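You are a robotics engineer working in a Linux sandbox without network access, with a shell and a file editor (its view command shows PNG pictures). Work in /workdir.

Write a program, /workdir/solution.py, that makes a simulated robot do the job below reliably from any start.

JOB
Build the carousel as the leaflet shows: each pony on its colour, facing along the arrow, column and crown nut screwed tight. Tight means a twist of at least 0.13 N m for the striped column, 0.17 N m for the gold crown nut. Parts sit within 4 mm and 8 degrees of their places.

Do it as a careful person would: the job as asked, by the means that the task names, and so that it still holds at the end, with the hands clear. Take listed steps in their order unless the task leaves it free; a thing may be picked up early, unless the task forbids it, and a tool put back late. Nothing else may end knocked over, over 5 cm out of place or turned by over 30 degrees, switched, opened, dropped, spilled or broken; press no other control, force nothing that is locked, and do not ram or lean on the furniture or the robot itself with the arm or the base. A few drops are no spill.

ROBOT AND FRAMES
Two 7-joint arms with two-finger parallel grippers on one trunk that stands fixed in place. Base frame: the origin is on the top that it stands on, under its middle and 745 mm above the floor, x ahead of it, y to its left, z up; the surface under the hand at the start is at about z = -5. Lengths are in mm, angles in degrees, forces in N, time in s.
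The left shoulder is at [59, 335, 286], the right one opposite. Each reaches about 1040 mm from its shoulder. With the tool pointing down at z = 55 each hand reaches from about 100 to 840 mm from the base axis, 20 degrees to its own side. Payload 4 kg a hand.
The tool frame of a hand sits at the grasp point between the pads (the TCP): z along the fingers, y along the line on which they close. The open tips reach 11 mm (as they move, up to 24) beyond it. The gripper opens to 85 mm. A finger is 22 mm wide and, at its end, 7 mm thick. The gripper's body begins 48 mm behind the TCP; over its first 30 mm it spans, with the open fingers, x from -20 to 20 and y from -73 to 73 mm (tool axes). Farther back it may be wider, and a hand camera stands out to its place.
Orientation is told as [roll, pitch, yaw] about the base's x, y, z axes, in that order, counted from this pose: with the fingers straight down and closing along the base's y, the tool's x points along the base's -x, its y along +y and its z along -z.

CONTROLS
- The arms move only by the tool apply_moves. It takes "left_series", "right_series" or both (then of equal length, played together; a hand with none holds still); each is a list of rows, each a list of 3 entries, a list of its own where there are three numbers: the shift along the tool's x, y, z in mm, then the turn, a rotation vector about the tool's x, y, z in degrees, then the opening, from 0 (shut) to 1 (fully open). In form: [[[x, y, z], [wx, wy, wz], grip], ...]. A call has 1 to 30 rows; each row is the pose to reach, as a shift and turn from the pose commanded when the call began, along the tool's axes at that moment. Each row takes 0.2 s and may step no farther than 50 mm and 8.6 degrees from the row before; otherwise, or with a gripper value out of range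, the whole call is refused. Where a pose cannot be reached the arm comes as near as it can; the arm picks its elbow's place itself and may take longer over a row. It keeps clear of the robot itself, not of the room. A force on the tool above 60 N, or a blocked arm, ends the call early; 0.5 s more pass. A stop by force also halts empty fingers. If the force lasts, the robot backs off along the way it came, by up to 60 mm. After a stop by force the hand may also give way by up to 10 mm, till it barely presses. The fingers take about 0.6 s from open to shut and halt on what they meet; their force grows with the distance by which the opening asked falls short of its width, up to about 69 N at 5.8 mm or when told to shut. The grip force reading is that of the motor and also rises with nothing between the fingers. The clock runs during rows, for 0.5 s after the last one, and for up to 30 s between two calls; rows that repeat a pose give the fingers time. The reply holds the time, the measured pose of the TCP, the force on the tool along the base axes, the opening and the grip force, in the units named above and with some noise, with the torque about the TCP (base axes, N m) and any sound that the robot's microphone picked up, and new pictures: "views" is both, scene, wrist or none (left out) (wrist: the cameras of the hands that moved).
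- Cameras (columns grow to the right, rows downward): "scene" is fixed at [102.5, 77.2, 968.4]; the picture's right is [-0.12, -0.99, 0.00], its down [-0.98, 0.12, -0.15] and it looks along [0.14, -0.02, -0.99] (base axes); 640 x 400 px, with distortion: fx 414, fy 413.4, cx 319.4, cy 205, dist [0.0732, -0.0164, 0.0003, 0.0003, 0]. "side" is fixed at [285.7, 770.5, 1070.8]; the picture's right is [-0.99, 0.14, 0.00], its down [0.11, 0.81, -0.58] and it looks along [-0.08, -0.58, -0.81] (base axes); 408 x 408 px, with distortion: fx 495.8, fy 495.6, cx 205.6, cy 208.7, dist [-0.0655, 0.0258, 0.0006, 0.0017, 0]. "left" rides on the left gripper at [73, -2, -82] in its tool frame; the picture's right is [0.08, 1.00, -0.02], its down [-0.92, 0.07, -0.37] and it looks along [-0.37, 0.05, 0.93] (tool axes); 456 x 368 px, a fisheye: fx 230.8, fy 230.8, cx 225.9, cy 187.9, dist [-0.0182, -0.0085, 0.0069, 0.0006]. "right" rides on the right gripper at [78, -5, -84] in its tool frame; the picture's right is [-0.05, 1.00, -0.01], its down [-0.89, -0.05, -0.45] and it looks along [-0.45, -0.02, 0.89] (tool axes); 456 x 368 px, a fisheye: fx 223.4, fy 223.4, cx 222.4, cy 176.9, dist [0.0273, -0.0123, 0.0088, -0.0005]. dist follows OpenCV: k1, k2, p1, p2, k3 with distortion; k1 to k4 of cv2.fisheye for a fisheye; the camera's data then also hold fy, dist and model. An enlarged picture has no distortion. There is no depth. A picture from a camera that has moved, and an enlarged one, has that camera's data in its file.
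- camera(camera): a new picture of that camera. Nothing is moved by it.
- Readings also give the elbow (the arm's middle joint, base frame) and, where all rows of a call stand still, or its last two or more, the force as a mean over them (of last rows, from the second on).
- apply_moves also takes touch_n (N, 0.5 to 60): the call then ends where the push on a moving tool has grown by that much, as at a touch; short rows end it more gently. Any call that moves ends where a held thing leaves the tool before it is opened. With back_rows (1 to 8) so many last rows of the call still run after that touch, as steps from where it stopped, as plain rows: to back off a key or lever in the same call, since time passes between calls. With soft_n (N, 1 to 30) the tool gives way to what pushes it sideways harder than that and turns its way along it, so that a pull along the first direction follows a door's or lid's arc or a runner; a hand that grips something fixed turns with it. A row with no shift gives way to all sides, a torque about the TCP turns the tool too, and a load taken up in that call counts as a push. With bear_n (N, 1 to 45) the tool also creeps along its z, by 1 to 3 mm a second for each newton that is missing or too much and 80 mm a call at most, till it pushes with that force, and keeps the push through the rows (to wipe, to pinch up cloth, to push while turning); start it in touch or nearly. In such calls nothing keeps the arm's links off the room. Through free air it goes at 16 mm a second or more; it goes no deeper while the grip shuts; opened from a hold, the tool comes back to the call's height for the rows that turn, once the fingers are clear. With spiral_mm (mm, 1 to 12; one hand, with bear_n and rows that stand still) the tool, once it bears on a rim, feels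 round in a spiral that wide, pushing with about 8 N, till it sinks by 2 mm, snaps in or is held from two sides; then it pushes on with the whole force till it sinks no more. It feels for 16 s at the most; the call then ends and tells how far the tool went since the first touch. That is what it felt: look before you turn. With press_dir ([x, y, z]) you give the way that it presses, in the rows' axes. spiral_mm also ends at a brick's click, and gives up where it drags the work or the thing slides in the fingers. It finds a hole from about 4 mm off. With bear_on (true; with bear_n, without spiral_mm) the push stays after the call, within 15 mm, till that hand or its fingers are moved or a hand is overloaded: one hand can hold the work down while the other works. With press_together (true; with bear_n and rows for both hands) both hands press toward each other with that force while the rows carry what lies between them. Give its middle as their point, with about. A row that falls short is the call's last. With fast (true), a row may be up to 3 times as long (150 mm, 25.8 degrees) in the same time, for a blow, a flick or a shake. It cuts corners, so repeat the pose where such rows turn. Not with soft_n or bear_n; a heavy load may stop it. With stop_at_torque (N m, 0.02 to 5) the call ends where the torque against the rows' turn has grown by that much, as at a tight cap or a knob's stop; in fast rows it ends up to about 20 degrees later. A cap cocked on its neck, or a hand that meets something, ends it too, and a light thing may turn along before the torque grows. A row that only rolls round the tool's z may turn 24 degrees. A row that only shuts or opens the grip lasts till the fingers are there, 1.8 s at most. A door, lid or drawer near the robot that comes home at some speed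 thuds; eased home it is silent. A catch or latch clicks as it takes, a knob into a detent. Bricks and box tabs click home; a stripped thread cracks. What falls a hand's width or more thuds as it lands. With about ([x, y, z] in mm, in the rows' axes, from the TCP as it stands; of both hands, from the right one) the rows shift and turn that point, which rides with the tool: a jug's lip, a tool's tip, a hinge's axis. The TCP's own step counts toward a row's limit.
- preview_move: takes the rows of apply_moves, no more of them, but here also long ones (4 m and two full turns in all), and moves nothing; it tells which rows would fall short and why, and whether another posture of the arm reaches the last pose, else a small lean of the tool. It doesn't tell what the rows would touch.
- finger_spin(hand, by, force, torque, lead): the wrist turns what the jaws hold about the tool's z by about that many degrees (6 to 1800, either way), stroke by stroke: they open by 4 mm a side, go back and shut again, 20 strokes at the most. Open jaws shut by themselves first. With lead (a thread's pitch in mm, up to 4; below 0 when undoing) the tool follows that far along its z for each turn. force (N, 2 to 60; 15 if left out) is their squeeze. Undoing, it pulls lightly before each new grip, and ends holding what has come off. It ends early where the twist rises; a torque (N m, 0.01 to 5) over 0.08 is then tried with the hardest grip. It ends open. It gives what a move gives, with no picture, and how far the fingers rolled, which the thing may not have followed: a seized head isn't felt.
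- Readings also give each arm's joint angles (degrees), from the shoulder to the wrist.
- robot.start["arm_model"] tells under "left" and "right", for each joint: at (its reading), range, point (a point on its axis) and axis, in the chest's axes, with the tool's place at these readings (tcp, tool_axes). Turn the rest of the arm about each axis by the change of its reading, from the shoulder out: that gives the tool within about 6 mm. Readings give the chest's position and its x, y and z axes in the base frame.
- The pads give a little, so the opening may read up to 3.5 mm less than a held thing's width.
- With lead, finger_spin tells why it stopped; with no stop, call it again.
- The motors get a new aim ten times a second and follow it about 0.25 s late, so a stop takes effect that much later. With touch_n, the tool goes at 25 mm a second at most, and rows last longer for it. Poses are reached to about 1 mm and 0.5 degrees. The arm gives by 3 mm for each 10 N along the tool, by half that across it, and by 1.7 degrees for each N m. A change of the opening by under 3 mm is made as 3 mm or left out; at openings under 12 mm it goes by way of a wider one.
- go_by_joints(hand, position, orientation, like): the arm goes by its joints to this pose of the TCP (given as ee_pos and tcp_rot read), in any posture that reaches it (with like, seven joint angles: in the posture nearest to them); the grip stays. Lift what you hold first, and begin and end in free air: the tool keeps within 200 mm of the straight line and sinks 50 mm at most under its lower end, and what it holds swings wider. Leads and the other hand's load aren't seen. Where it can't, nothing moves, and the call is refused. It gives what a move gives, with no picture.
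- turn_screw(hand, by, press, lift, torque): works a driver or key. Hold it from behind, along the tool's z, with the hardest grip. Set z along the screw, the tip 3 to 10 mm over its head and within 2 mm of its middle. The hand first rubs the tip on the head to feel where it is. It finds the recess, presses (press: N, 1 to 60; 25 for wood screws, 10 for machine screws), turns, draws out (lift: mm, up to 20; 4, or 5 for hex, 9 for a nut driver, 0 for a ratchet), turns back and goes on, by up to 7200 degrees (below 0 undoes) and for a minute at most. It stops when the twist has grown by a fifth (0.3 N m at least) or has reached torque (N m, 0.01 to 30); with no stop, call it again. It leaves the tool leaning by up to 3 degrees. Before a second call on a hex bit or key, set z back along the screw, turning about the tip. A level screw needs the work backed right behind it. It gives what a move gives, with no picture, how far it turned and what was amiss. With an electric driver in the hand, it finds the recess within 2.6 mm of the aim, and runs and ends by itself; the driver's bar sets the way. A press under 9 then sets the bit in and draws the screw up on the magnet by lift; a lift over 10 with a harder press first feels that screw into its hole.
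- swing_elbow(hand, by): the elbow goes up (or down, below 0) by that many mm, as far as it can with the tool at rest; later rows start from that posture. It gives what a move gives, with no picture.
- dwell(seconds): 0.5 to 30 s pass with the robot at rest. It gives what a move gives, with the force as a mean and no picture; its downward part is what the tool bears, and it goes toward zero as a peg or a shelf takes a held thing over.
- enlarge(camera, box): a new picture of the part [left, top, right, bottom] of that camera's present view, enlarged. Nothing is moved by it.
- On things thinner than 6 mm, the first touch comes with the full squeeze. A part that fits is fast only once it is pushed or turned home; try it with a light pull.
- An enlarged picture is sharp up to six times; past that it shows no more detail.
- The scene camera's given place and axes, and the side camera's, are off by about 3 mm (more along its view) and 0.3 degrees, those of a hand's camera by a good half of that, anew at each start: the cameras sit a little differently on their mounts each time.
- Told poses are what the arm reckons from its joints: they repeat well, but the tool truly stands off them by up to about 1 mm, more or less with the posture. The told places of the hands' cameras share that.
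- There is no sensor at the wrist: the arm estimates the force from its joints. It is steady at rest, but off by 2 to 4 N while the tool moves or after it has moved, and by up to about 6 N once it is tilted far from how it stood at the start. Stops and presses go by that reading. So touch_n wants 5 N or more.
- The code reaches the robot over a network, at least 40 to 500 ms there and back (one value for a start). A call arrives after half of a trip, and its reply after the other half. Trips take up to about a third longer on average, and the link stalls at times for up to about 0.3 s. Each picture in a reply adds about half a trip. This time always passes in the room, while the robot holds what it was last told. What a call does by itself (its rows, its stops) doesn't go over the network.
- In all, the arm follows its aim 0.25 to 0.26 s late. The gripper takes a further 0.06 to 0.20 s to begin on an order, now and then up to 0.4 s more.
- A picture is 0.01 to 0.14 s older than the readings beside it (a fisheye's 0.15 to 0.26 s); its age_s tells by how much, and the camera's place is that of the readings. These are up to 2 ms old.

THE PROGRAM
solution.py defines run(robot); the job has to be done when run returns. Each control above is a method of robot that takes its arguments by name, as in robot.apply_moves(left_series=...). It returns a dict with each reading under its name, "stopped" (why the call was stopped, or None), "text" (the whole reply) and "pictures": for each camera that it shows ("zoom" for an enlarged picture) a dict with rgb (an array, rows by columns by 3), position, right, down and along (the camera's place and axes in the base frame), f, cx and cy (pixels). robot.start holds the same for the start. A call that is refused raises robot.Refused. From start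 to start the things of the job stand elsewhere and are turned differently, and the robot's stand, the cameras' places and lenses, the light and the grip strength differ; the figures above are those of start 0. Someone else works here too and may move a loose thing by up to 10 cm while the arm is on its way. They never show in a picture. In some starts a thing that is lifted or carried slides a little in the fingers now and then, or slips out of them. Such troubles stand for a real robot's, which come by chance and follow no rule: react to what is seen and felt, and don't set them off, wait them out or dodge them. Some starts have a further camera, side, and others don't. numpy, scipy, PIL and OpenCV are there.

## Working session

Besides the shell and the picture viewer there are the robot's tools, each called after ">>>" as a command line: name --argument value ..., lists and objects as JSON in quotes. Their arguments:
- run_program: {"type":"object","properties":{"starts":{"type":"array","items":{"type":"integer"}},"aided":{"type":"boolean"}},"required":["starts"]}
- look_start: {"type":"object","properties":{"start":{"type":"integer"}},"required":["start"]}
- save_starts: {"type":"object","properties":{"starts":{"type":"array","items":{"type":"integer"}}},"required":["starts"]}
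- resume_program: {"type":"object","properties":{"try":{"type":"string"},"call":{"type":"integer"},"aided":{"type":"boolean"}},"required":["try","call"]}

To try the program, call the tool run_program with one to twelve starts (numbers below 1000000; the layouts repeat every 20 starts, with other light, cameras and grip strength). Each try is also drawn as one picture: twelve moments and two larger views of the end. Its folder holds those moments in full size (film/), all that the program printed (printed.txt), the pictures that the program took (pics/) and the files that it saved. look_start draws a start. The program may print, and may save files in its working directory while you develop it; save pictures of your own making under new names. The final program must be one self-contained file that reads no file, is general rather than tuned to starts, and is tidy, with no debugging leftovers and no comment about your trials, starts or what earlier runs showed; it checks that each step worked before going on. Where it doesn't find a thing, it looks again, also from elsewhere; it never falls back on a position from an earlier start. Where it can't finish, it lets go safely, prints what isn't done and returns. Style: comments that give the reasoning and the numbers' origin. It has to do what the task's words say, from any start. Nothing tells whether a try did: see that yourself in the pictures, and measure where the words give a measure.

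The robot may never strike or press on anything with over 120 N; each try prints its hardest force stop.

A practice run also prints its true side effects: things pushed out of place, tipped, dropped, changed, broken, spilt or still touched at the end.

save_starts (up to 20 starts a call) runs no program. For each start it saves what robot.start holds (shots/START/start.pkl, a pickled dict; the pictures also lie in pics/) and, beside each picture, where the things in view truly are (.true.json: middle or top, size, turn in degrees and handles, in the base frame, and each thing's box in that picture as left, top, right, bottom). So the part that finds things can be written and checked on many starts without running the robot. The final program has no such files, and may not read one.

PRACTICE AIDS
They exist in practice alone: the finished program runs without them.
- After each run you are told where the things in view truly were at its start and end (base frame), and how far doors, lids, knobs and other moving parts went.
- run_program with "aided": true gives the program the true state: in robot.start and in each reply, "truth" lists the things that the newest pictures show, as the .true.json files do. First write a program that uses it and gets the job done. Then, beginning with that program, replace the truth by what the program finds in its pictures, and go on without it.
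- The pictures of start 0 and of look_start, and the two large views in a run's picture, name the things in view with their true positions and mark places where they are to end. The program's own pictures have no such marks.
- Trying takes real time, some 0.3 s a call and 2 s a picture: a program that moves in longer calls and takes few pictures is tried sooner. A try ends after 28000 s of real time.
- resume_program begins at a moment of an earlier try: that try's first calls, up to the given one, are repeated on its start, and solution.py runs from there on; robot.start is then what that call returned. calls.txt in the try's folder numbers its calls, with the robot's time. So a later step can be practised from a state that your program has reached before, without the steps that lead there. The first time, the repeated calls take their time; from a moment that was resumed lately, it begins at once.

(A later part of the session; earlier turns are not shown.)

View /workdir/tmp/m0.png

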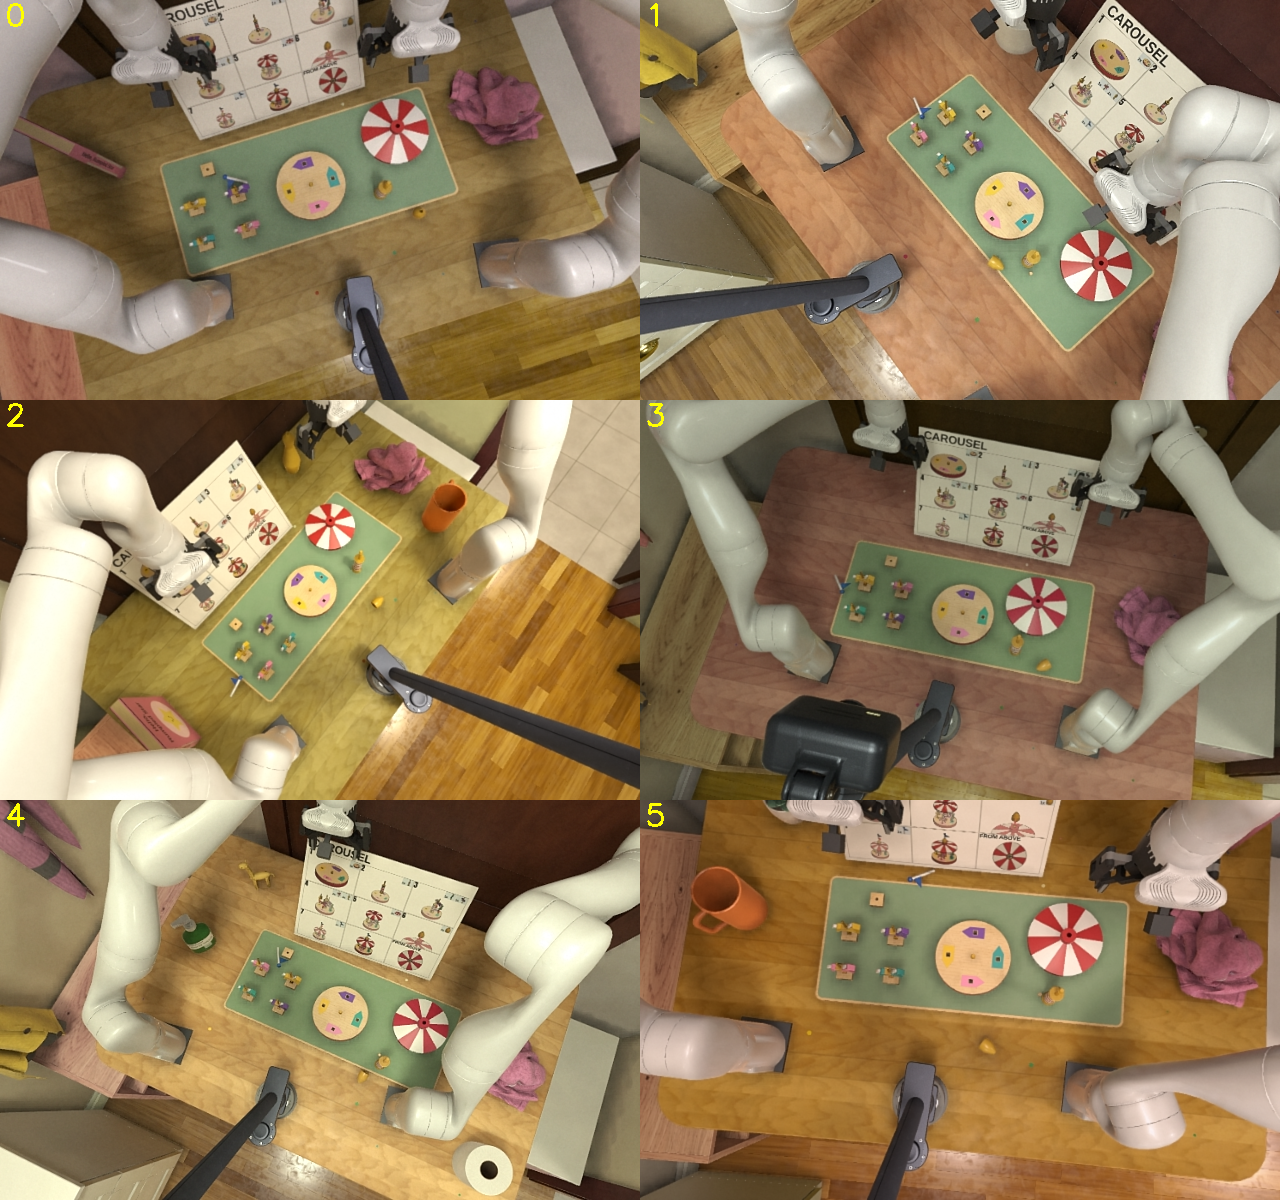

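View /workdir/tmp/m1.png

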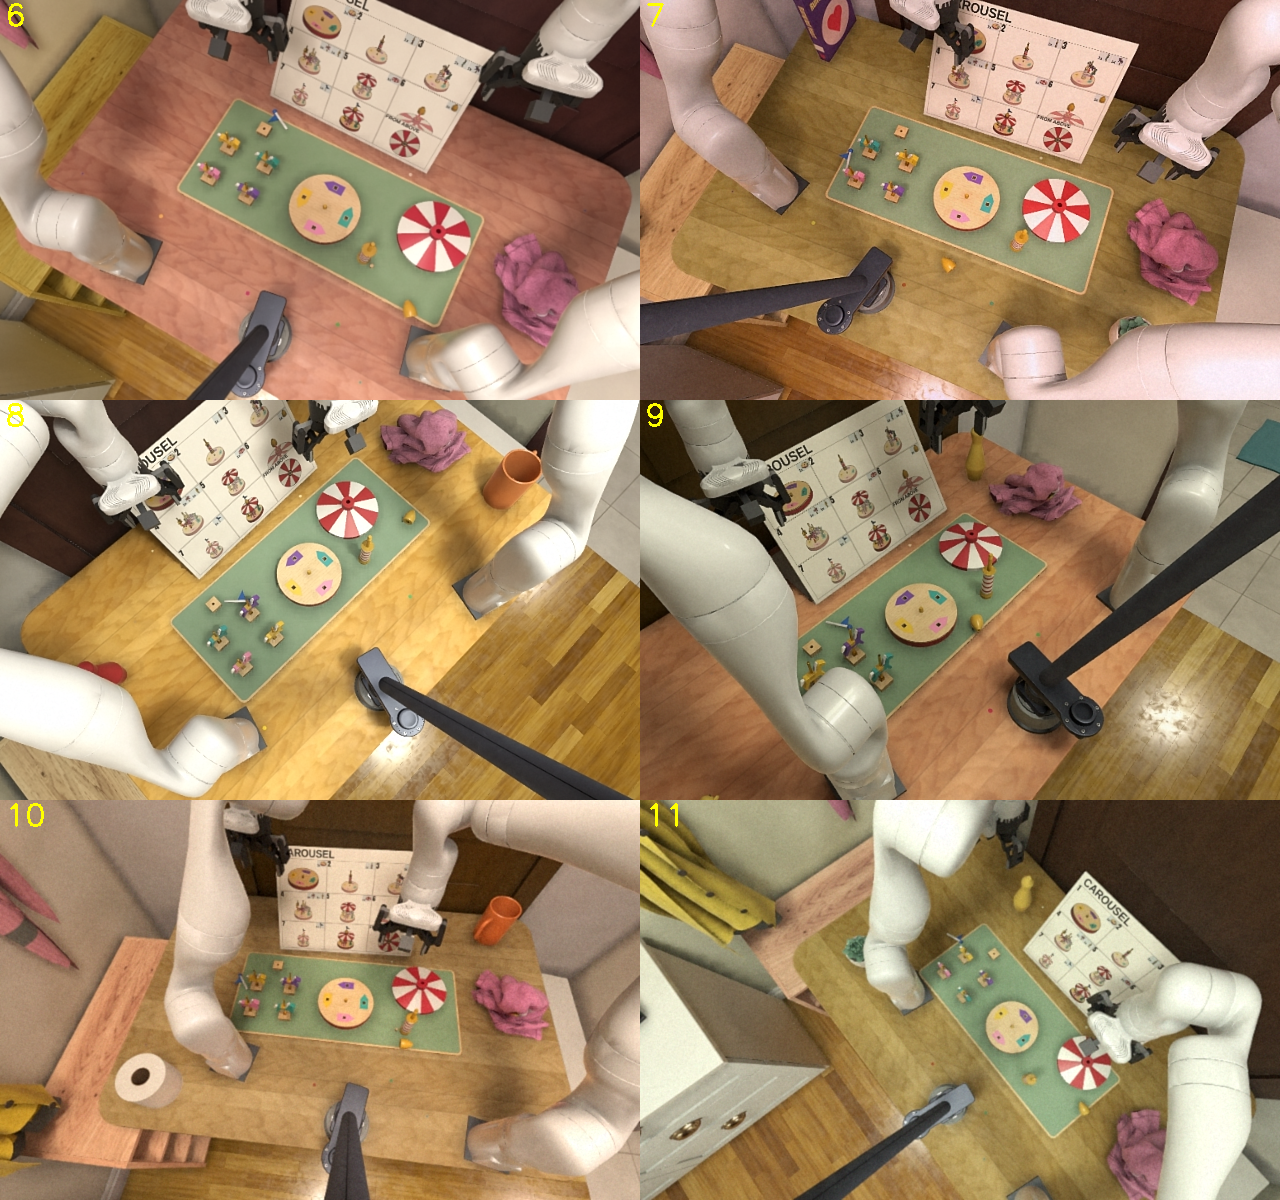

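View /workdir/tmp/m2.png

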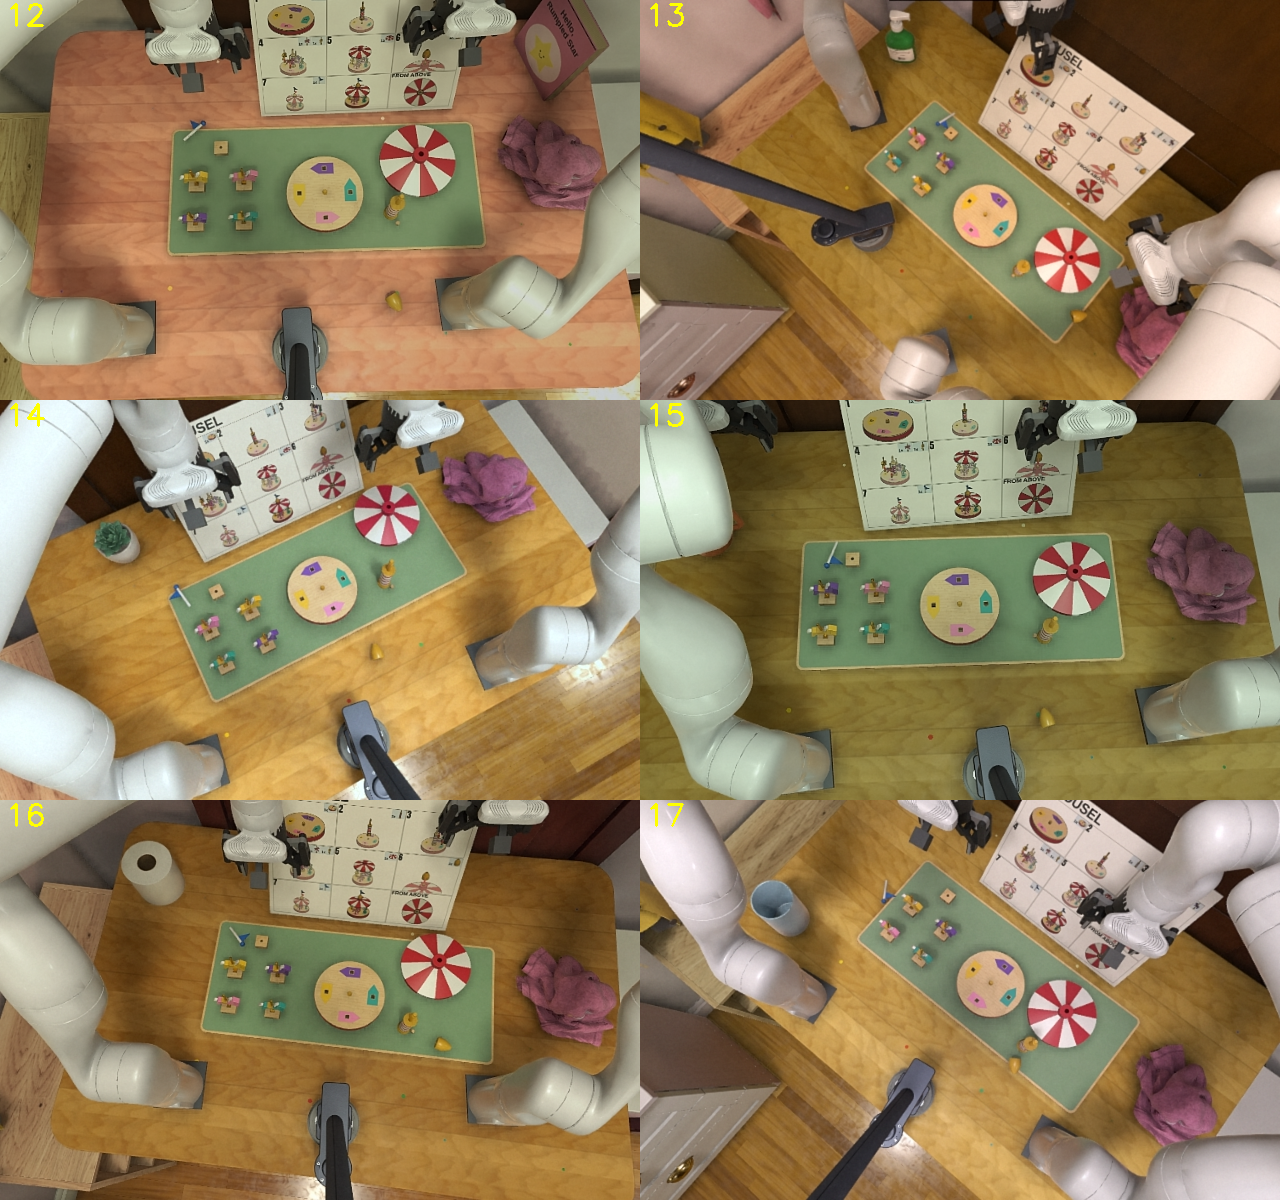

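```bash
cd /workdir; python3 -c "
import json, numpy as np
for key in ['board','platform','canopy','column','nut','pennant','leaflet','pink carousel']:
  print('==',key)
  for s in range(20):
    t={}
    for c in ['scene','side','left','right']:
        for x in json.load(open(f'/workdir/shots/{s}/pics/000_{c}.true.json'))['things']: t[x['name']]=x
    for n,x in t.items():
        if key in n: print(s,*[[int(v) for v in x[k]] for k in ['centre','size','foot_top_z']],x.get('yaw'),x.get('tilt'), {k:v for k,v in x.items() if k not in ['name','centre','size','yaw','tilt','foot_top_z','box']} or '')
"
```

```text
== board
0 [312, 77, 4] [659, 280, 19] [-5, 14] -80.0 0 
1 [354, 15, 6] [612, 260, 19] [-4, 16] -79.0 0 
2 [336, 2, 3] [622, 264, 20] [-7, 13] -81.0 0 
3 [287, 14, 0] [636, 270, 19] [-9, 10] -86.0 0 
4 [288, -106, 6] [631, 268, 20] [-4, 16] -98.0 0 
5 [317, -65, 2] [633, 269, 19] [-8, 12] -87.0 0 
6 [314, -39, 4] [650, 276, 20] [-6, 14] -100.0 0 
7 [317, -53, 7] [651, 276, 19] [-3, 17] -76.0 0 
8 [328, 9, 4] [639, 271, 20] [-6, 14] -76.0 0 
9 [309, 70, 2] [625, 265, 19] [-8, 11] -78.0 0 
10 [332, 101, 7] [656, 278, 19] [-3, 17] -78.0 0 
11 [283, 93, 1] [613, 260, 19] [-8, 11] -82.0 0 
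12 [325, -75, 5] [656, 278, 20] [-5, 15] -93.0 0 
13 [303, -43, 9] [657, 279, 20] [-1, 19] -60.0 0 
14 [353, -23, 6] [639, 271, 20] [-4, 16] -82.0 0 
15 [331, 18, 0] [618, 262, 19] [-9, 9] -96.0 0 
16 [297, -26, 5] [652, 276, 19] [-5, 14] -94.0 0 
17 [332, -33, 8] [660, 280, 20] [-2, 18] -98.0 0 
18 [273, -26, 1] [645, 274, 20] [-9, 11] -89.0 0 
19 [243, -53, 8] [629, 267, 19] [-2, 17] -81.0 0 
== platform
0 [293, 73, 17] [160, 160, 34] [0, 34] -80.0 0 
1 [336, 11, 20] [148, 148, 35] [2, 37] -79.0 0 
2 [317, -1, 17] [151, 151, 35] [-1, 35] -81.0 0 
3 [267, 12, 14] [154, 154, 35] [-4, 31] -86.0 0 
4 [269, -104, 20] [153, 153, 36] [2, 38] -98.0 0 
5 [298, -66, 16] [153, 153, 35] [-2, 33] -87.0 0 
6 [294, -36, 17] [158, 158, 35] [0, 35] -100.0 0 
7 [298, -58, 20] [158, 158, 34] [3, 38] -76.0 0 
8 [309, 4, 18] [155, 155, 36] [0, 36] -76.0 0 
9 [291, 66, 15] [152, 152, 34] [-2, 32] -78.0 0 
10 [312, 97, 20] [159, 159, 35] [3, 38] -78.0 0 
11 [264, 90, 14] [149, 149, 33] [-2, 31] -82.0 0 
12 [305, -74, 19] [159, 159, 35] [1, 36] -93.0 0 
13 [286, -53, 23] [159, 159, 36] [5, 41] -60.0 0 
14 [334, -25, 20] [155, 155, 36] [2, 38] -82.0 0 
15 [313, 20, 13] [150, 150, 34] [-4, 30] -96.0 0 
16 [277, -25, 18] [158, 158, 34] [1, 35] -94.0 0 
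17 [312, -30, 22] [160, 160, 36] [4, 40] -98.0 0 
18 [253, -27, 15] [156, 156, 35] [-3, 32] -89.0 0 
19 [224, -56, 21] [152, 152, 33] [4, 38] -81.0 0 
== canopy
0 [401, -142, 23] [159, 159, 45] [0, 46] 44.0 0 
1 [433, -187, 25] [147, 147, 46] [2, 49] -126.0 0 
2 [432, -182, 23] [150, 150, 47] [-1, 47] -16.0 0 
3 [340, -161, 20] [153, 153, 46] [-4, 43] 85.0 0 
4 [297, -328, 26] [152, 152, 48] [2, 50] 107.0 0 
5 [363, -249, 22] [152, 152, 47] [-2, 45] 123.0 0 
6 [313, -280, 23] [157, 157, 47] [0, 47] -105.0 0 
7 [397, -248, 26] [157, 157, 46] [3, 49] -45.0 0 
8 [411, -165, 24] [154, 154, 48] [0, 48] -127.0 0 
9 [392, -144, 21] [151, 151, 46] [-2, 44] 77.0 0 
10 [426, -98, 26] [158, 158, 47] [3, 50] -77.0 0 
11 [386, -99, 20] [148, 148, 45] [-2, 42] -128.0 0 
12 [365, -277, 25] [158, 158, 47] [1, 48] -94.0 0 
13 [445, -217, 29] [158, 158, 48] [5, 53] -62.0 0 
14 [463, -230, 26] [154, 154, 48] [2, 50] 58.0 0 
15 [343, -204, 19] [149, 149, 45] [-4, 42] 110.0 0 
16 [359, -221, 24] [157, 157, 45] [1, 46] -93.0 0 
17 [339, -210, 28] [159, 159, 48] [4, 52] -98.0 0 
18 [323, -206, 21] [155, 155, 47] [-3, 44] 48.0 0 
19 [299, -248, 26] [151, 151, 45] [4, 49] 84.0 0 
== column
0 [256, -86, 65] [30, 30, 130] [0, 130] -177.0 0 
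1 [312, -112, 69] [28, 28, 133] [2, 136] -60.0 0 
2 [280, -150, 67] [28, 28, 135] [-1, 134] 47.0 0 
3 [215, -136, 63] [29, 29, 134] [-4, 130] -117.0 0 
4 [162, -245, 71] [29, 29, 138] [2, 140] 86.0 0 
5 [237, -231, 65] [29, 29, 134] [-2, 133] 101.0 0 
6 [218, -150, 67] [30, 30, 135] [0, 135] -18.0 0 
7 [271, -217, 69] [30, 30, 132] [3, 135] 144.0 0 
8 [279, -133, 69] [29, 29, 137] [0, 137] 18.0 0 
9 [259, -86, 63] [28, 28, 131] [-2, 129] 8.0 0 
10 [286, -85, 70] [30, 30, 134] [3, 137] 115.0 0 
11 [223, -56, 62] [28, 28, 128] [-2, 126] 49.0 0 
12 [257, -208, 69] [30, 30, 135] [1, 137] 145.0 0 
13 [323, -207, 73] [30, 30, 137] [5, 142] -162.0 0 
14 [309, -165, 71] [29, 29, 138] [2, 140] 175.0 0 
15 [235, -131, 61] [28, 28, 130] [-4, 127] -109.0 0 
16 [211, -149, 66] [30, 30, 131] [1, 132] -138.0 0 
17 [226, -170, 73] [30, 30, 138] [4, 142] 19.0 0 
18 [193, -175, 65] [29, 29, 136] [-3, 133] -52.0 0 
19 [186, -207, 68] [29, 29, 128] [4, 132] -145.0 0 
== nut
0 [200, -169, 11] [27, 27, 32] [-5, 27] -79.0 0 
1 [250, -86, 15] [25, 25, 33] [2, 27] 156.0 90 
2 [164, -126, 6] [26, 26, 33] [-6, 19] 90.0 90 
3 [191, -211, 9] [26, 26, 33] [-4, 23] -89.0 90 
4 [116, -207, 7] [26, 26, 34] [-11, 26] 164.0 113 
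5 [120, -122, 6] [26, 26, 33] [-8, 19] 60.0 88 
6 [143, -267, 13] [27, 27, 33] [-1, 26] -158.0 90 
7 [144, -111, 11] [27, 27, 33] [-3, 25] -103.0 87 
8 [314, -289, 14] [26, 26, 34] [0, 27] -144.0 90 
9 [201, -15, 11] [26, 26, 32] [-2, 23] -29.0 90 
10 [243, -96, 17] [27, 27, 33] [2, 31] -169.0 90 
11 [313, -198, 10] [25, 25, 32] [-3, 24] -97.0 87 
12 [73, -195, 9] [27, 27, 33] [-5, 23] 26.0 87 
13 [423, -348, 18] [27, 27, 34] [5, 32] 174.0 90 
14 [166, -92, 10] [26, 26, 34] [-4, 23] 175.0 88 
15 [85, -108, 3] [25, 25, 32] [-10, 16] -173.0 89 
16 [173, -233, 15] [27, 27, 32] [1, 28] 159.0 90 
17 [175, -174, 17] [27, 27, 34] [4, 31] 49.0 90 
18 [39, -113, 4] [26, 26, 33] [-9, 18] 71.0 89 
19 [98, -100, 12] [26, 26, 32] [-2, 25] -128.0 87 
== pennant
0 [320, 253, 4] [36, 12, 59] [-7, 14] 159.0 87 
1 [282, 314, 3] [33, 11, 61] [-8, 15] -8.0 81 
2 [264, 330, -2] [34, 11, 62] [-17, 13] 18.0 81 
3 [273, 333, -3] [35, 12, 61] [-15, 10] -50.0 81 
4 [389, 103, 5] [34, 11, 63] [-5, 14] -70.0 87 
5 [454, 62, -1] [35, 12, 61] [-11, 9] -149.0 87 
6 [469, 141, 2] [35, 12, 62] [-5, 9] 140.0 90 
7 [210, 251, 5] [36, 12, 60] [-7, 17] 116.0 87 
8 [350, 179, 3] [35, 12, 63] [-6, 13] -30.0 87 
9 [379, 212, 1] [34, 11, 60] [-9, 10] -52.0 87 
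10 [280, 421, 5] [36, 12, 61] [-8, 17] 136.0 87 
11 [274, 417, -4] [33, 11, 59] [-19, 11] 21.0 81 
12 [480, 204, 1] [36, 12, 62] [-9, 11] 41.0 90 
13 [272, 228, 8] [36, 12, 63] [-2, 18] -71.0 87 
14 [424, 287, 5] [35, 12, 63] [-2, 11] 108.0 90 
15 [448, 246, -1] [34, 11, 60] [-10, 8] -115.0 87 
16 [419, 235, 4] [36, 12, 60] [-6, 14] -52.0 87 
17 [390, 306, 4] [36, 12, 63] [-6, 13] -64.0 87 
18 [252, 220, 0] [35, 12, 62] [-10, 10] -25.0 87 
19 [333, 243, 5] [34, 11, 59] [-8, 18] 86.0 98 
== leaflet
0 [575, 138, 127] [420, 193, 265] [-5, 260] -78.0 0 
1 [630, 6, 129] [420, 193, 265] [-4, 262] -79.0 0 
2 [579, 122, 126] [420, 193, 265] [-6, 259] -82.0 0 
3 [560, -6, 123] [420, 193, 265] [-9, 256] -87.0 0 
4 [548, -125, 128] [420, 193, 265] [-4, 261] -95.0 0 
5 [581, 26, 125] [420, 193, 265] [-8, 258] -87.0 0 
6 [589, -44, 126] [420, 193, 265] [-6, 259] -101.0 0 
7 [577, -9, 130] [420, 193, 265] [-3, 263] -75.0 0 
8 [589, 66, 127] [420, 193, 265] [-6, 260] -74.0 0 
9 [588, 47, 125] [420, 193, 265] [-8, 257] -79.0 0 
10 [587, 176, 130] [420, 193, 265] [-3, 262] -76.0 0 
11 [554, 86, 125] [420, 193, 265] [-8, 257] -80.0 0 
12 [585, -163, 128] [420, 193, 265] [-5, 260] -92.0 0 
13 [543, 78, 131] [420, 193, 265] [-1, 264] -58.0 0 
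14 [615, 16, 129] [420, 193, 265] [-4, 262] -82.0 0 
15 [584, -26, 123] [420, 193, 265] [-9, 256] -93.0 0 
16 [561, -44, 128] [420, 193, 265] [-5, 261] -94.0 0 
17 [592, -96, 131] [420, 193, 265] [-2, 263] -100.0 0 
18 [538, 32, 124] [420, 193, 265] [-9, 256] -90.0 0 
19 [509, 8, 131] [420, 193, 265] [-1, 264] -82.0 0 
== pink carousel
0 [209, 226, 49] [59, 12, 97] [-2, 100] -80.0 5 
1 [239, 244, 52] [55, 11, 100] [1, 103] -79.0 3 
2 [225, 239, 50] [56, 11, 101] [-2, 102] -81.0 3 
3 [285, 174, 46] [57, 12, 100] [-5, 98] -86.0 3 
4 [333, 144, 53] [57, 11, 103] [0, 106] -98.0 3 
5 [234, 187, 49] [57, 12, 100] [-3, 100] -87.0 3 
6 [285, 231, 50] [59, 12, 101] [-3, 103] -100.0 5 
7 [182, 184, 52] [59, 12, 99] [1, 103] -76.0 4 
8 [194, 240, 51] [58, 12, 102] [-2, 105] -76.0 5 
9 [189, 303, 47] [56, 11, 98] [-4, 97] -78.0 3 
10 [204, 344, 53] [59, 12, 100] [1, 105] -78.0 5 
11 [180, 329, 46] [55, 11, 96] [-4, 95] -82.0 3 
12 [343, 90, 52] [59, 12, 101] [-1, 104] -93.0 4 
13 [178, 190, 56] [59, 12, 102] [3, 109] -60.0 4 
14 [326, 234, 54] [58, 12, 103] [1, 107] -82.0 3 
15 [356, 172, 45] [56, 11, 97] [-5, 95] -96.0 3 
16 [241, 241, 50] [59, 12, 97] [-1, 100] -94.0 3 
17 [295, 240, 55] [59, 12, 103] [2, 109] -98.0 5 
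18 [196, 134, 48] [58, 12, 101] [-5, 100] -89.0 3 
19 [133, 186, 52] [57, 11, 96] [2, 102] -81.0 4 
```

```bash
cd /workdir; mkdir -p dev; cat > dev/base.py <<'EOF'
import math
import pickle
import cv2
import numpy as np
from scipy.spatial.transform import Rotation as Rot

DOWN = np.diag([-1.0, 1.0, -1.0])
UP = np.array([0.0, 0.0, 1.0])

def unit(v):
    v = np.asarray(v, float)
    return v / np.linalg.norm(v)

def turn(axis, deg):
    return Rot.from_rotvec(unit(axis) * math.radians(deg)).as_matrix()

def from_rpy(rpy):
    return Rot.from_euler("xyz", rpy, degrees=True).as_matrix() @ DOWN

def to_rpy(R):
    return Rot.from_matrix(R @ DOWN).as_euler("xyz", degrees=True)

class Hand:
    def __init__(self, robot, side):
        self.robot, self.side = robot, side
        self.read(robot.start)
        self.grip = min(1.0, self.width / 85)
    def read(self, r):
        s = self.side
        self.last = r
        self.p = np.array(r[s + "_ee_pos"], float)
        self.R = from_rpy(r[s + "_tcp_rot"])
        self.width = r[s + "_grip_width"]
        self.force = np.array(r[s + "_wrist_force"], float)
        self.torque = np.array(r[s + "_ft_torque"], float)
        self.q = np.array(r[s + "_joint angles"], float)
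        return r
    def rows(self, p, R, grip=None, step=45.0, astep=8.0):
        g = self.grip if grip is None else grip
        d = self.R.T @ (np.asarray(p, float) - self.p)
        w = Rot.from_matrix(self.R.T @ R).as_rotvec(degrees=True)
        n = max(1, math.ceil(np.linalg.norm(d) / step), math.ceil(np.linalg.norm(w) / astep))
        return [[(d * k / n).tolist(), (w * k / n).tolist(), g] for k in range(1, n + 1)]
    def play(self, rows, **kw):
        self.grip = rows[-1][2]
        return self.read(self.robot.apply_moves(**{self.side + "_series": rows}, **kw))
    def move(self, p=None, R=None, grip=None, step=45.0, astep=8.0, **kw):
        p = self.p.copy() if p is None else p
        R = self.R.copy() if R is None else R
        while True:
            rows = self.rows(p, R, grip, step, astep)
            r = self.play(rows[:30], **kw)
            if r["stopped"]: print(self.side, "STOP", r["stopped"])
            if len(rows) <= 30 or r["stopped"]:
                return r
    def jaws(self, mm):
        return self.play([[[0, 0, 0], [0, 0, 0], mm / 85.0]])
    def show(self, tag=""):
        print(tag, self.side, "p", self.p.round(1), "rpy", to_rpy(self.R).round(1), "w", self.width, "F", self.force, "T", self.torque, "q", self.q, 't', self.last['clock'])

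def project(pic, P):
    P = np.asarray(P, float)
    d = P - np.asarray(pic["position"])
    x, y, z = d @ np.asarray(pic["right"]), d @ np.asarray(pic["down"]), d @ np.asarray(pic["along"])
    model = pic.get("model")
    k = pic.get("dist")
    if model == "fisheye":
        r = np.hypot(x, y) + 1e-9
        t = np.arctan2(r, z)
        s = t * (1 + k[0] * t**2 + k[1] * t**4 + k[2] * t**6 + k[3] * t**8) / r
        a, b = x * s, y * s
    else:
        a, b = x / z, y / z
        if model == "radial":
            r2 = a * a + b * b
            s = 1 + k[0] * r2 + k[1] * r2**2 + k[4] * r2**3
            a, b = a * s + 2 * k[2] * a * b + k[3] * (r2 + 2 * a * a), b * s + k[2] * (r2 + 2 * b * b) + 2 * k[3] * a * b
    return np.stack([pic["cx"] + pic["f"] * a, pic["cy"] + pic.get("fy", pic["f"]) * b], -1)

def truth(r, key):
    for t in r["truth"]:
        if key in t["name"]:
            return t

SAVED = {}
def keep(name, r, cam=None):
    pic = r["pictures"][cam or list(r["pictures"])[0]]
    SAVED[name] = dict(pic, readings={k: v for k, v in r.items() if k != "pictures"})
    pickle.dump(SAVED, open("saved.pkl", "wb"))
    return pic

def zoom_at(robot, cam, pic, P, half):
    u, v = project(pic, P)
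    h = pic["f"] * half / np.linalg.norm(np.asarray(P) - pic["position"])
    H, W = pic["rgb"].shape[:2]
    box = [max(0, u - h), max(0, v - h), min(W, u + h), min(H, v + h)]
    return robot.enlarge(camera=cam, box=[int(round(b)) for b in box])
EOF
cat > dev/e1.py <<'EOF'

def run(robot):
    L, Rr = Hand(robot, "left"), Hand(robot, "right")
    print(robot.start["truth"])
    T = robot.start
    lf = truth(T, "leaflet")
    L.move([330, 420, 330])
    # right camera looks at leaflet
    Rr.move([330, 90, 330])
    Rr.move([430, 105, 200], from_rpy([0, -25, 12]))
    Rr.show()
    r = robot.camera(camera="right"); pic = keep("leaf", r)
    print(r["text"])
    for i, box in enumerate([[60, 20, 240, 150], [210, 20, 390, 150], [60, 130, 240, 280], [210, 130, 390, 280]]):
        r = robot.enlarge(camera="right", box=box); keep(f"leafz{i}", r)
    print(r["text"]); print({k: v for k, v in r["pictures"]["zoom"].items() if k != "rgb"}, r["pictures"]["zoom"]["rgb"].shape)
    Rr.move([330, 90, 330], from_rpy([0, 0, 0]))
    Rr.move([330, -420, 330])
    r = robot.camera(camera="scene"); pic = keep("scene", r)
    r = zoom_at(robot, "scene", pic, lf["centre"], 260); keep("sleaf", r)
    print({k: v for k, v in r["pictures"]["zoom"].items() if k != "rgb"}, r["pictures"]["zoom"]["rgb"].shape)
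    r = robot.camera(camera="side"); pic2 = keep("side", r)
    for key, half in [("platform", 110), ("canopy", 110), ("column", 100), ("pennant", 110)]:
        keep("s" + key, zoom_at(robot, "scene", pic, truth(T, key)["centre"], half))
        keep("d" + key, zoom_at(robot, "side", pic2, truth(T, key)["centre"], half))
EOF
cat dev/base.py dev/e1.py > solution.py
```

```text
(no output)
```

>>> run_program --starts '[0]' --aided true

```text
start 0: the program ran to its end; ended at 20 s after 21 calls; force stops 0; side effects: none; picture: runs/002_start0/film.png
truly, at the start (base frame, mm): pink carousel pony middle [209.0, 226.0, 49.0], turned -80.0 degrees; teal carousel pony middle [191.0, 324.0, 49.0], turned -80.0 degrees; purple carousel pony middle [293.0, 240.0, 49.0], turned -80.0 degrees; yellow carousel pony middle [273.0, 338.0, 49.0], turned -80.0 degrees; striped canopy middle [401.0, -142.0, 23.0], turned 44.0 degrees; blue pennant middle [320.0, 253.0, 4.0], turned 159.0 degrees; striped column middle [256.0, -86.0, 65.0], turned -177.0 degrees; gold crown nut middle [200.0, -169.0, 11.0], turned -79.0 degrees; carousel leaflet middle [575.0, 138.0, 127.0], turned -78.0 degrees; book middle [421.0, 573.0, 98.0], turned -33.0 degrees; carousel platform middle [293.0, 73.0, 17.0], turned -80.0 degrees; green work board middle [312.0, 77.0, 4.0], turned -80.0 degrees; pink t-shirt middle [428.0, -385.0, 27.0], its own corners (two of the hem, then the upper outer ends) [[447.0, -462.0, -4.0], [425.0, -393.0, -4.0], [516.0, -319.0, -4.0], [362.0, -453.0, -4.0]], the middle of its top edge [435.0, -299.0, 0.0], 20% lying open
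truly, at the end (base frame, mm): pink carousel pony middle [209.0, 225.0, 49.0], turned -80.0 degrees; teal carousel pony middle [191.0, 323.0, 49.0], turned -80.0 degrees; purple carousel pony middle [292.0, 240.0, 49.0], turned -80.0 degrees; yellow carousel pony middle [271.0, 337.0, 49.0], turned -80.0 degrees; striped canopy middle [401.0, -142.0, 23.0], turned 44.0 degrees; blue pennant middle [320.0, 253.0, 4.0], turned 159.0 degrees; striped column middle [256.0, -86.0, 65.0], turned -177.0 degrees; gold crown nut middle [200.0, -169.0, 11.0], turned -79.0 degrees; book middle [421.0, 573.0, 98.0], turned -33.0 degrees; pink t-shirt middle [428.0, -385.0, 27.0], its own corners (two of the hem, then the upper outer ends) [[447.0, -462.0, -4.0], [425.0, -393.0, -4.0], [516.0, -319.0, -4.0], [362.0, -453.0, -4.0]], the middle of its top edge [435.0, -299.0, 0.0], 20% lying open; carousel leaflet middle [575.0, 138.0, 127.0], turned -78.0 degrees
0, 'tilt': 5, 'foot_top_z': [-2.0, 100.0]}, {'name': 'purple carousel pony', 'centre': [293.0, 240.0, 49.0], 'size': [59.0, 12.0, 97.0], 'yaw': -80.0, 'tilt': 7, 'foot_top_z': [-3.0, 101.0]}, {'name': 'yellow carousel pony', 'centre': [273.0, 338.0, 49.0], 'size': [59.0, 12.0, 97.0], 'yaw': -80.0, 'tilt': 7, 'foot_top_z': [-3.0, 101.0]}, {'name': 'striped canopy', 'centre': [401.0, -142.0, 23.0], 'size': [159.0, 159.0, 45.0], 'yaw': 44.0, 'tilt': 0, 'foot_top_z': [0.0, 46.0]}, {'name': 'blue pennant', 'centre': [320.0, 253.0, 4.0], 'size': [36.0, 12.0, 59.0], 'yaw': 159.0, 'tilt': 87, 'foot_top_z': [-7.0, 14.0]}, {'name': 'striped column', 'centre': [256.0, -86.0, 65.0], 'size': [30.0, 30.0, 130.0], 'yaw': -177.0, 'tilt': 0, 'foot_top_z': [0.0, 130.0]}, {'name': 'gold crown nut', 'centre': [200.0, -169.0, 11.0], 'size':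 [27.0, 27.0, 32.0], 'yaw': -79.0, 'tilt': 0, 'foot_top_z': [-5.0, 27.0]}, {'name': 'carousel leaflet', 'centre': [575.0, 138.0, 127.0], 'size': [420.0, 193.0, 265.0], 'yaw': -78.0, 'tilt': 0, 'foot_top_z': [-5.0, 260.0]}, {'name': 'book', 'centre': [421.0, 573.0, 98.0], 'size': [28.0, 158.0, 206.0], 'yaw': -33.0, 'tilt': 0, 'foot_top_z': [-5.0, 201.0]}, {'name': 'carousel platform', 'centre': [293.0, 73.0, 17.0], 'size': [160.0, 160.0, 34.0], 'yaw': -80.0, 'tilt': 0, 'foot_top_z': [0.0, 34.0]}, {'name': 'green work board', 'centre': [312.0, 77.0, 4.0], 'size': [659.0, 280.0, 19.0], 'yaw': -80.0, 'tilt': 0, 'foot_top_z': [-5.0, 14.0]}, {'name': 'pink t-shirt', 'centre': [428.0, -385.0, 27.0], 'corners': [[454.0, -280.0, -4.0], [343.0, -472.0, -2.0], [396.0, -493.0, -1.0], [535.0, -317.0, 3.0]], 'top_z': 106.0, 'own_corners': [[447.0, -462.0, -4.0], [425.0, -393.0, -4.0], [516.0, -319.0, -4.0], [362.0, -453.0, -4.0]], 'lies_open': 0.2, 'neck': [435.0, -299.0, 0.0]}]
 right p [429.7 104.7 200.2] rpy [  0.1 -24.9  12. ] w 85.3 F [-0.2 -2.6  0.5] T [0.3  0.02 0.15] q [ 42.7  32.5 -25.5  92.1  44.4  49.8 102.2] t 6.7
taken
1.92 times; it has an f, cx and cy of its own
{'position': array([328.3,  78.2, 243.2]), 'right': array([-0.1633,  0.986 ,  0.0334]), 'down': array([0.612 , 0.0748, 0.7873]), 'along': array([ 0.7739,  0.1489, -0.6156]), 'f': 429.7, 'cx': 25.4, 'cy': 151.4, 'age_s': 0.234} (456, 456, 3)
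{'position': array([102.5,  77.2, 968.4]), 'right': array([-0.124 , -0.9923,  0.    ]), 'down': array([-0.9817,  0.1227, -0.1454]), 'along': array([ 0.1442, -0.018 , -0.9894]), 'f': 1037.7, 'cx': 456.5, 'cy': 505.9, 'age_s': 0.055} (397, 640, 3)
```

```bash
cd /workdir; ls -R runs/002_start0; cat runs/002_start0/calls.txt | cut -c1-200; cat > dev/mont.py <<'EOF'
import sys, cv2, numpy as np, glob, os
def mont(files, out, cols=3, size=None, scale=1.0):
    ims=[cv2.imread(f) if isinstance(f,str) else f for f in files]
    ims=[cv2.resize(i,None,fx=scale,fy=scale,interpolation=cv2.INTER_CUBIC if scale>1 else cv2.INTER_AREA) for i in ims]
    H=max(i.shape[0] for i in ims); W=max(i.shape[1] for i in ims)
    rows=(len(ims)+cols-1)//cols
    M=np.zeros((rows*H,cols*W,3),np.uint8)
    for k,i in enumerate(ims):
        y,x=(k//cols)*H,(k%cols)*W
        M[y:y+i.shape[0],x:x+i.shape[1]]=i
        if isinstance(files[k],str): cv2.putText(M,os.path.basename(files[k])[:-4],(x+3,y+14),0,0.5,(0,255,255),1)
    cv2.imwrite(out,M)
if __name__=='__main__':
    mont(sys.argv[3:],'/workdir/tmp/m.png',int(sys.argv[1]),scale=float(sys.argv[2]))
EOF
python3 dev/mont.py 3 1.2 $(ls runs/002_start0/pics/*.png | grep -v /000_ | head -5)
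```

```text
runs/002_start0:
calls.txt
film
film.png
pics
printed.txt
saved.pkl
solution.py

runs/002_start0/film:
00_0s.png
01_0s.png
02_5s.png
03_5s.png
04_5s.png
05_10s.png
06_10s.png
07_15s.png
08_15s.png
09_15s.png
10_20s.png
11_20s.png

runs/002_start0/pics:
000_left.json
000_left.png
000_right.json
000_right.png
000_scene.json
000_scene.png
000_side.json
000_side.png
005_right.json
005_right.png
006_zoom.json
006_zoom.png
007_zoom.json
007_zoom.png
008_zoom.json
008_zoom.png
009_zoom.json
009_zoom.png
013_scene.json
013_scene.png
014_zoom.json
014_zoom.png
015_side.json
015_side.png
016_zoom.json
016_zoom.png
017_zoom.json
017_zoom.png
018_zoom.json
018_zoom.png
019_zoom.json
019_zoom.png
020_zoom.json
020_zoom.png
021_zoom.json
021_zoom.png
022_zoom.json
022_zoom.png
023_zoom.json
023_zoom.png
1 3.1 s apply_moves
2 5.2 s apply_moves
3 6.7 s apply_moves
4 7.0 s camera
5 7.5 s enlarge
6 7.9 s enlarge
7 8.3 s enlarge
8 8.7 s enlarge
9 10.5 s apply_moves
10 14.8 s apply_moves
11 15.1 s camera
12 15.6 s enlarge
13 16.0 s camera
14 16.5 s enlarge
15 16.9 s enlarge
16 17.3 s enlarge
17 17.8 s enlarge
18 18.2 s enlarge
19 18.6 s enlarge
20 19.1 s enlarge
21 19.5 s enlarge
```

View /workdir/tmp/m.png

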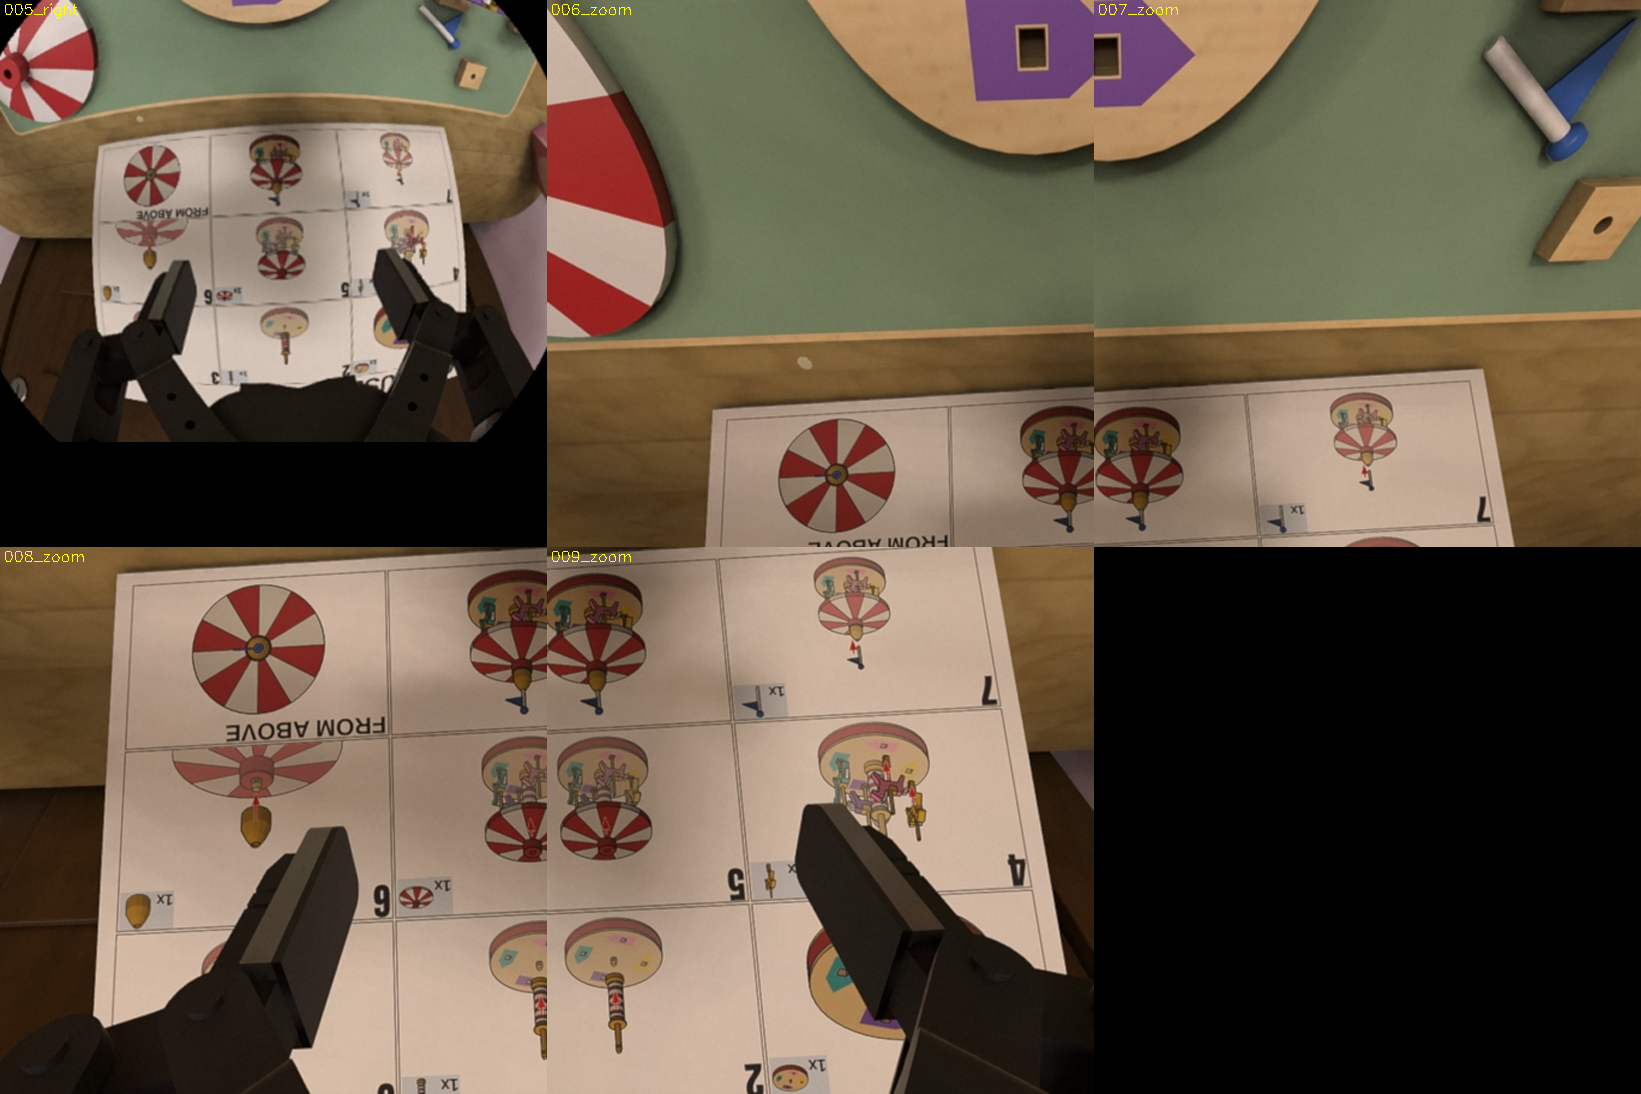

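```bash
cd /workdir; python3 dev/mont.py 3 0.85 runs/002_start0/pics/{014,016,017,018,019,020,021,022,023}_zoom.png
```

```text
(no output)
```

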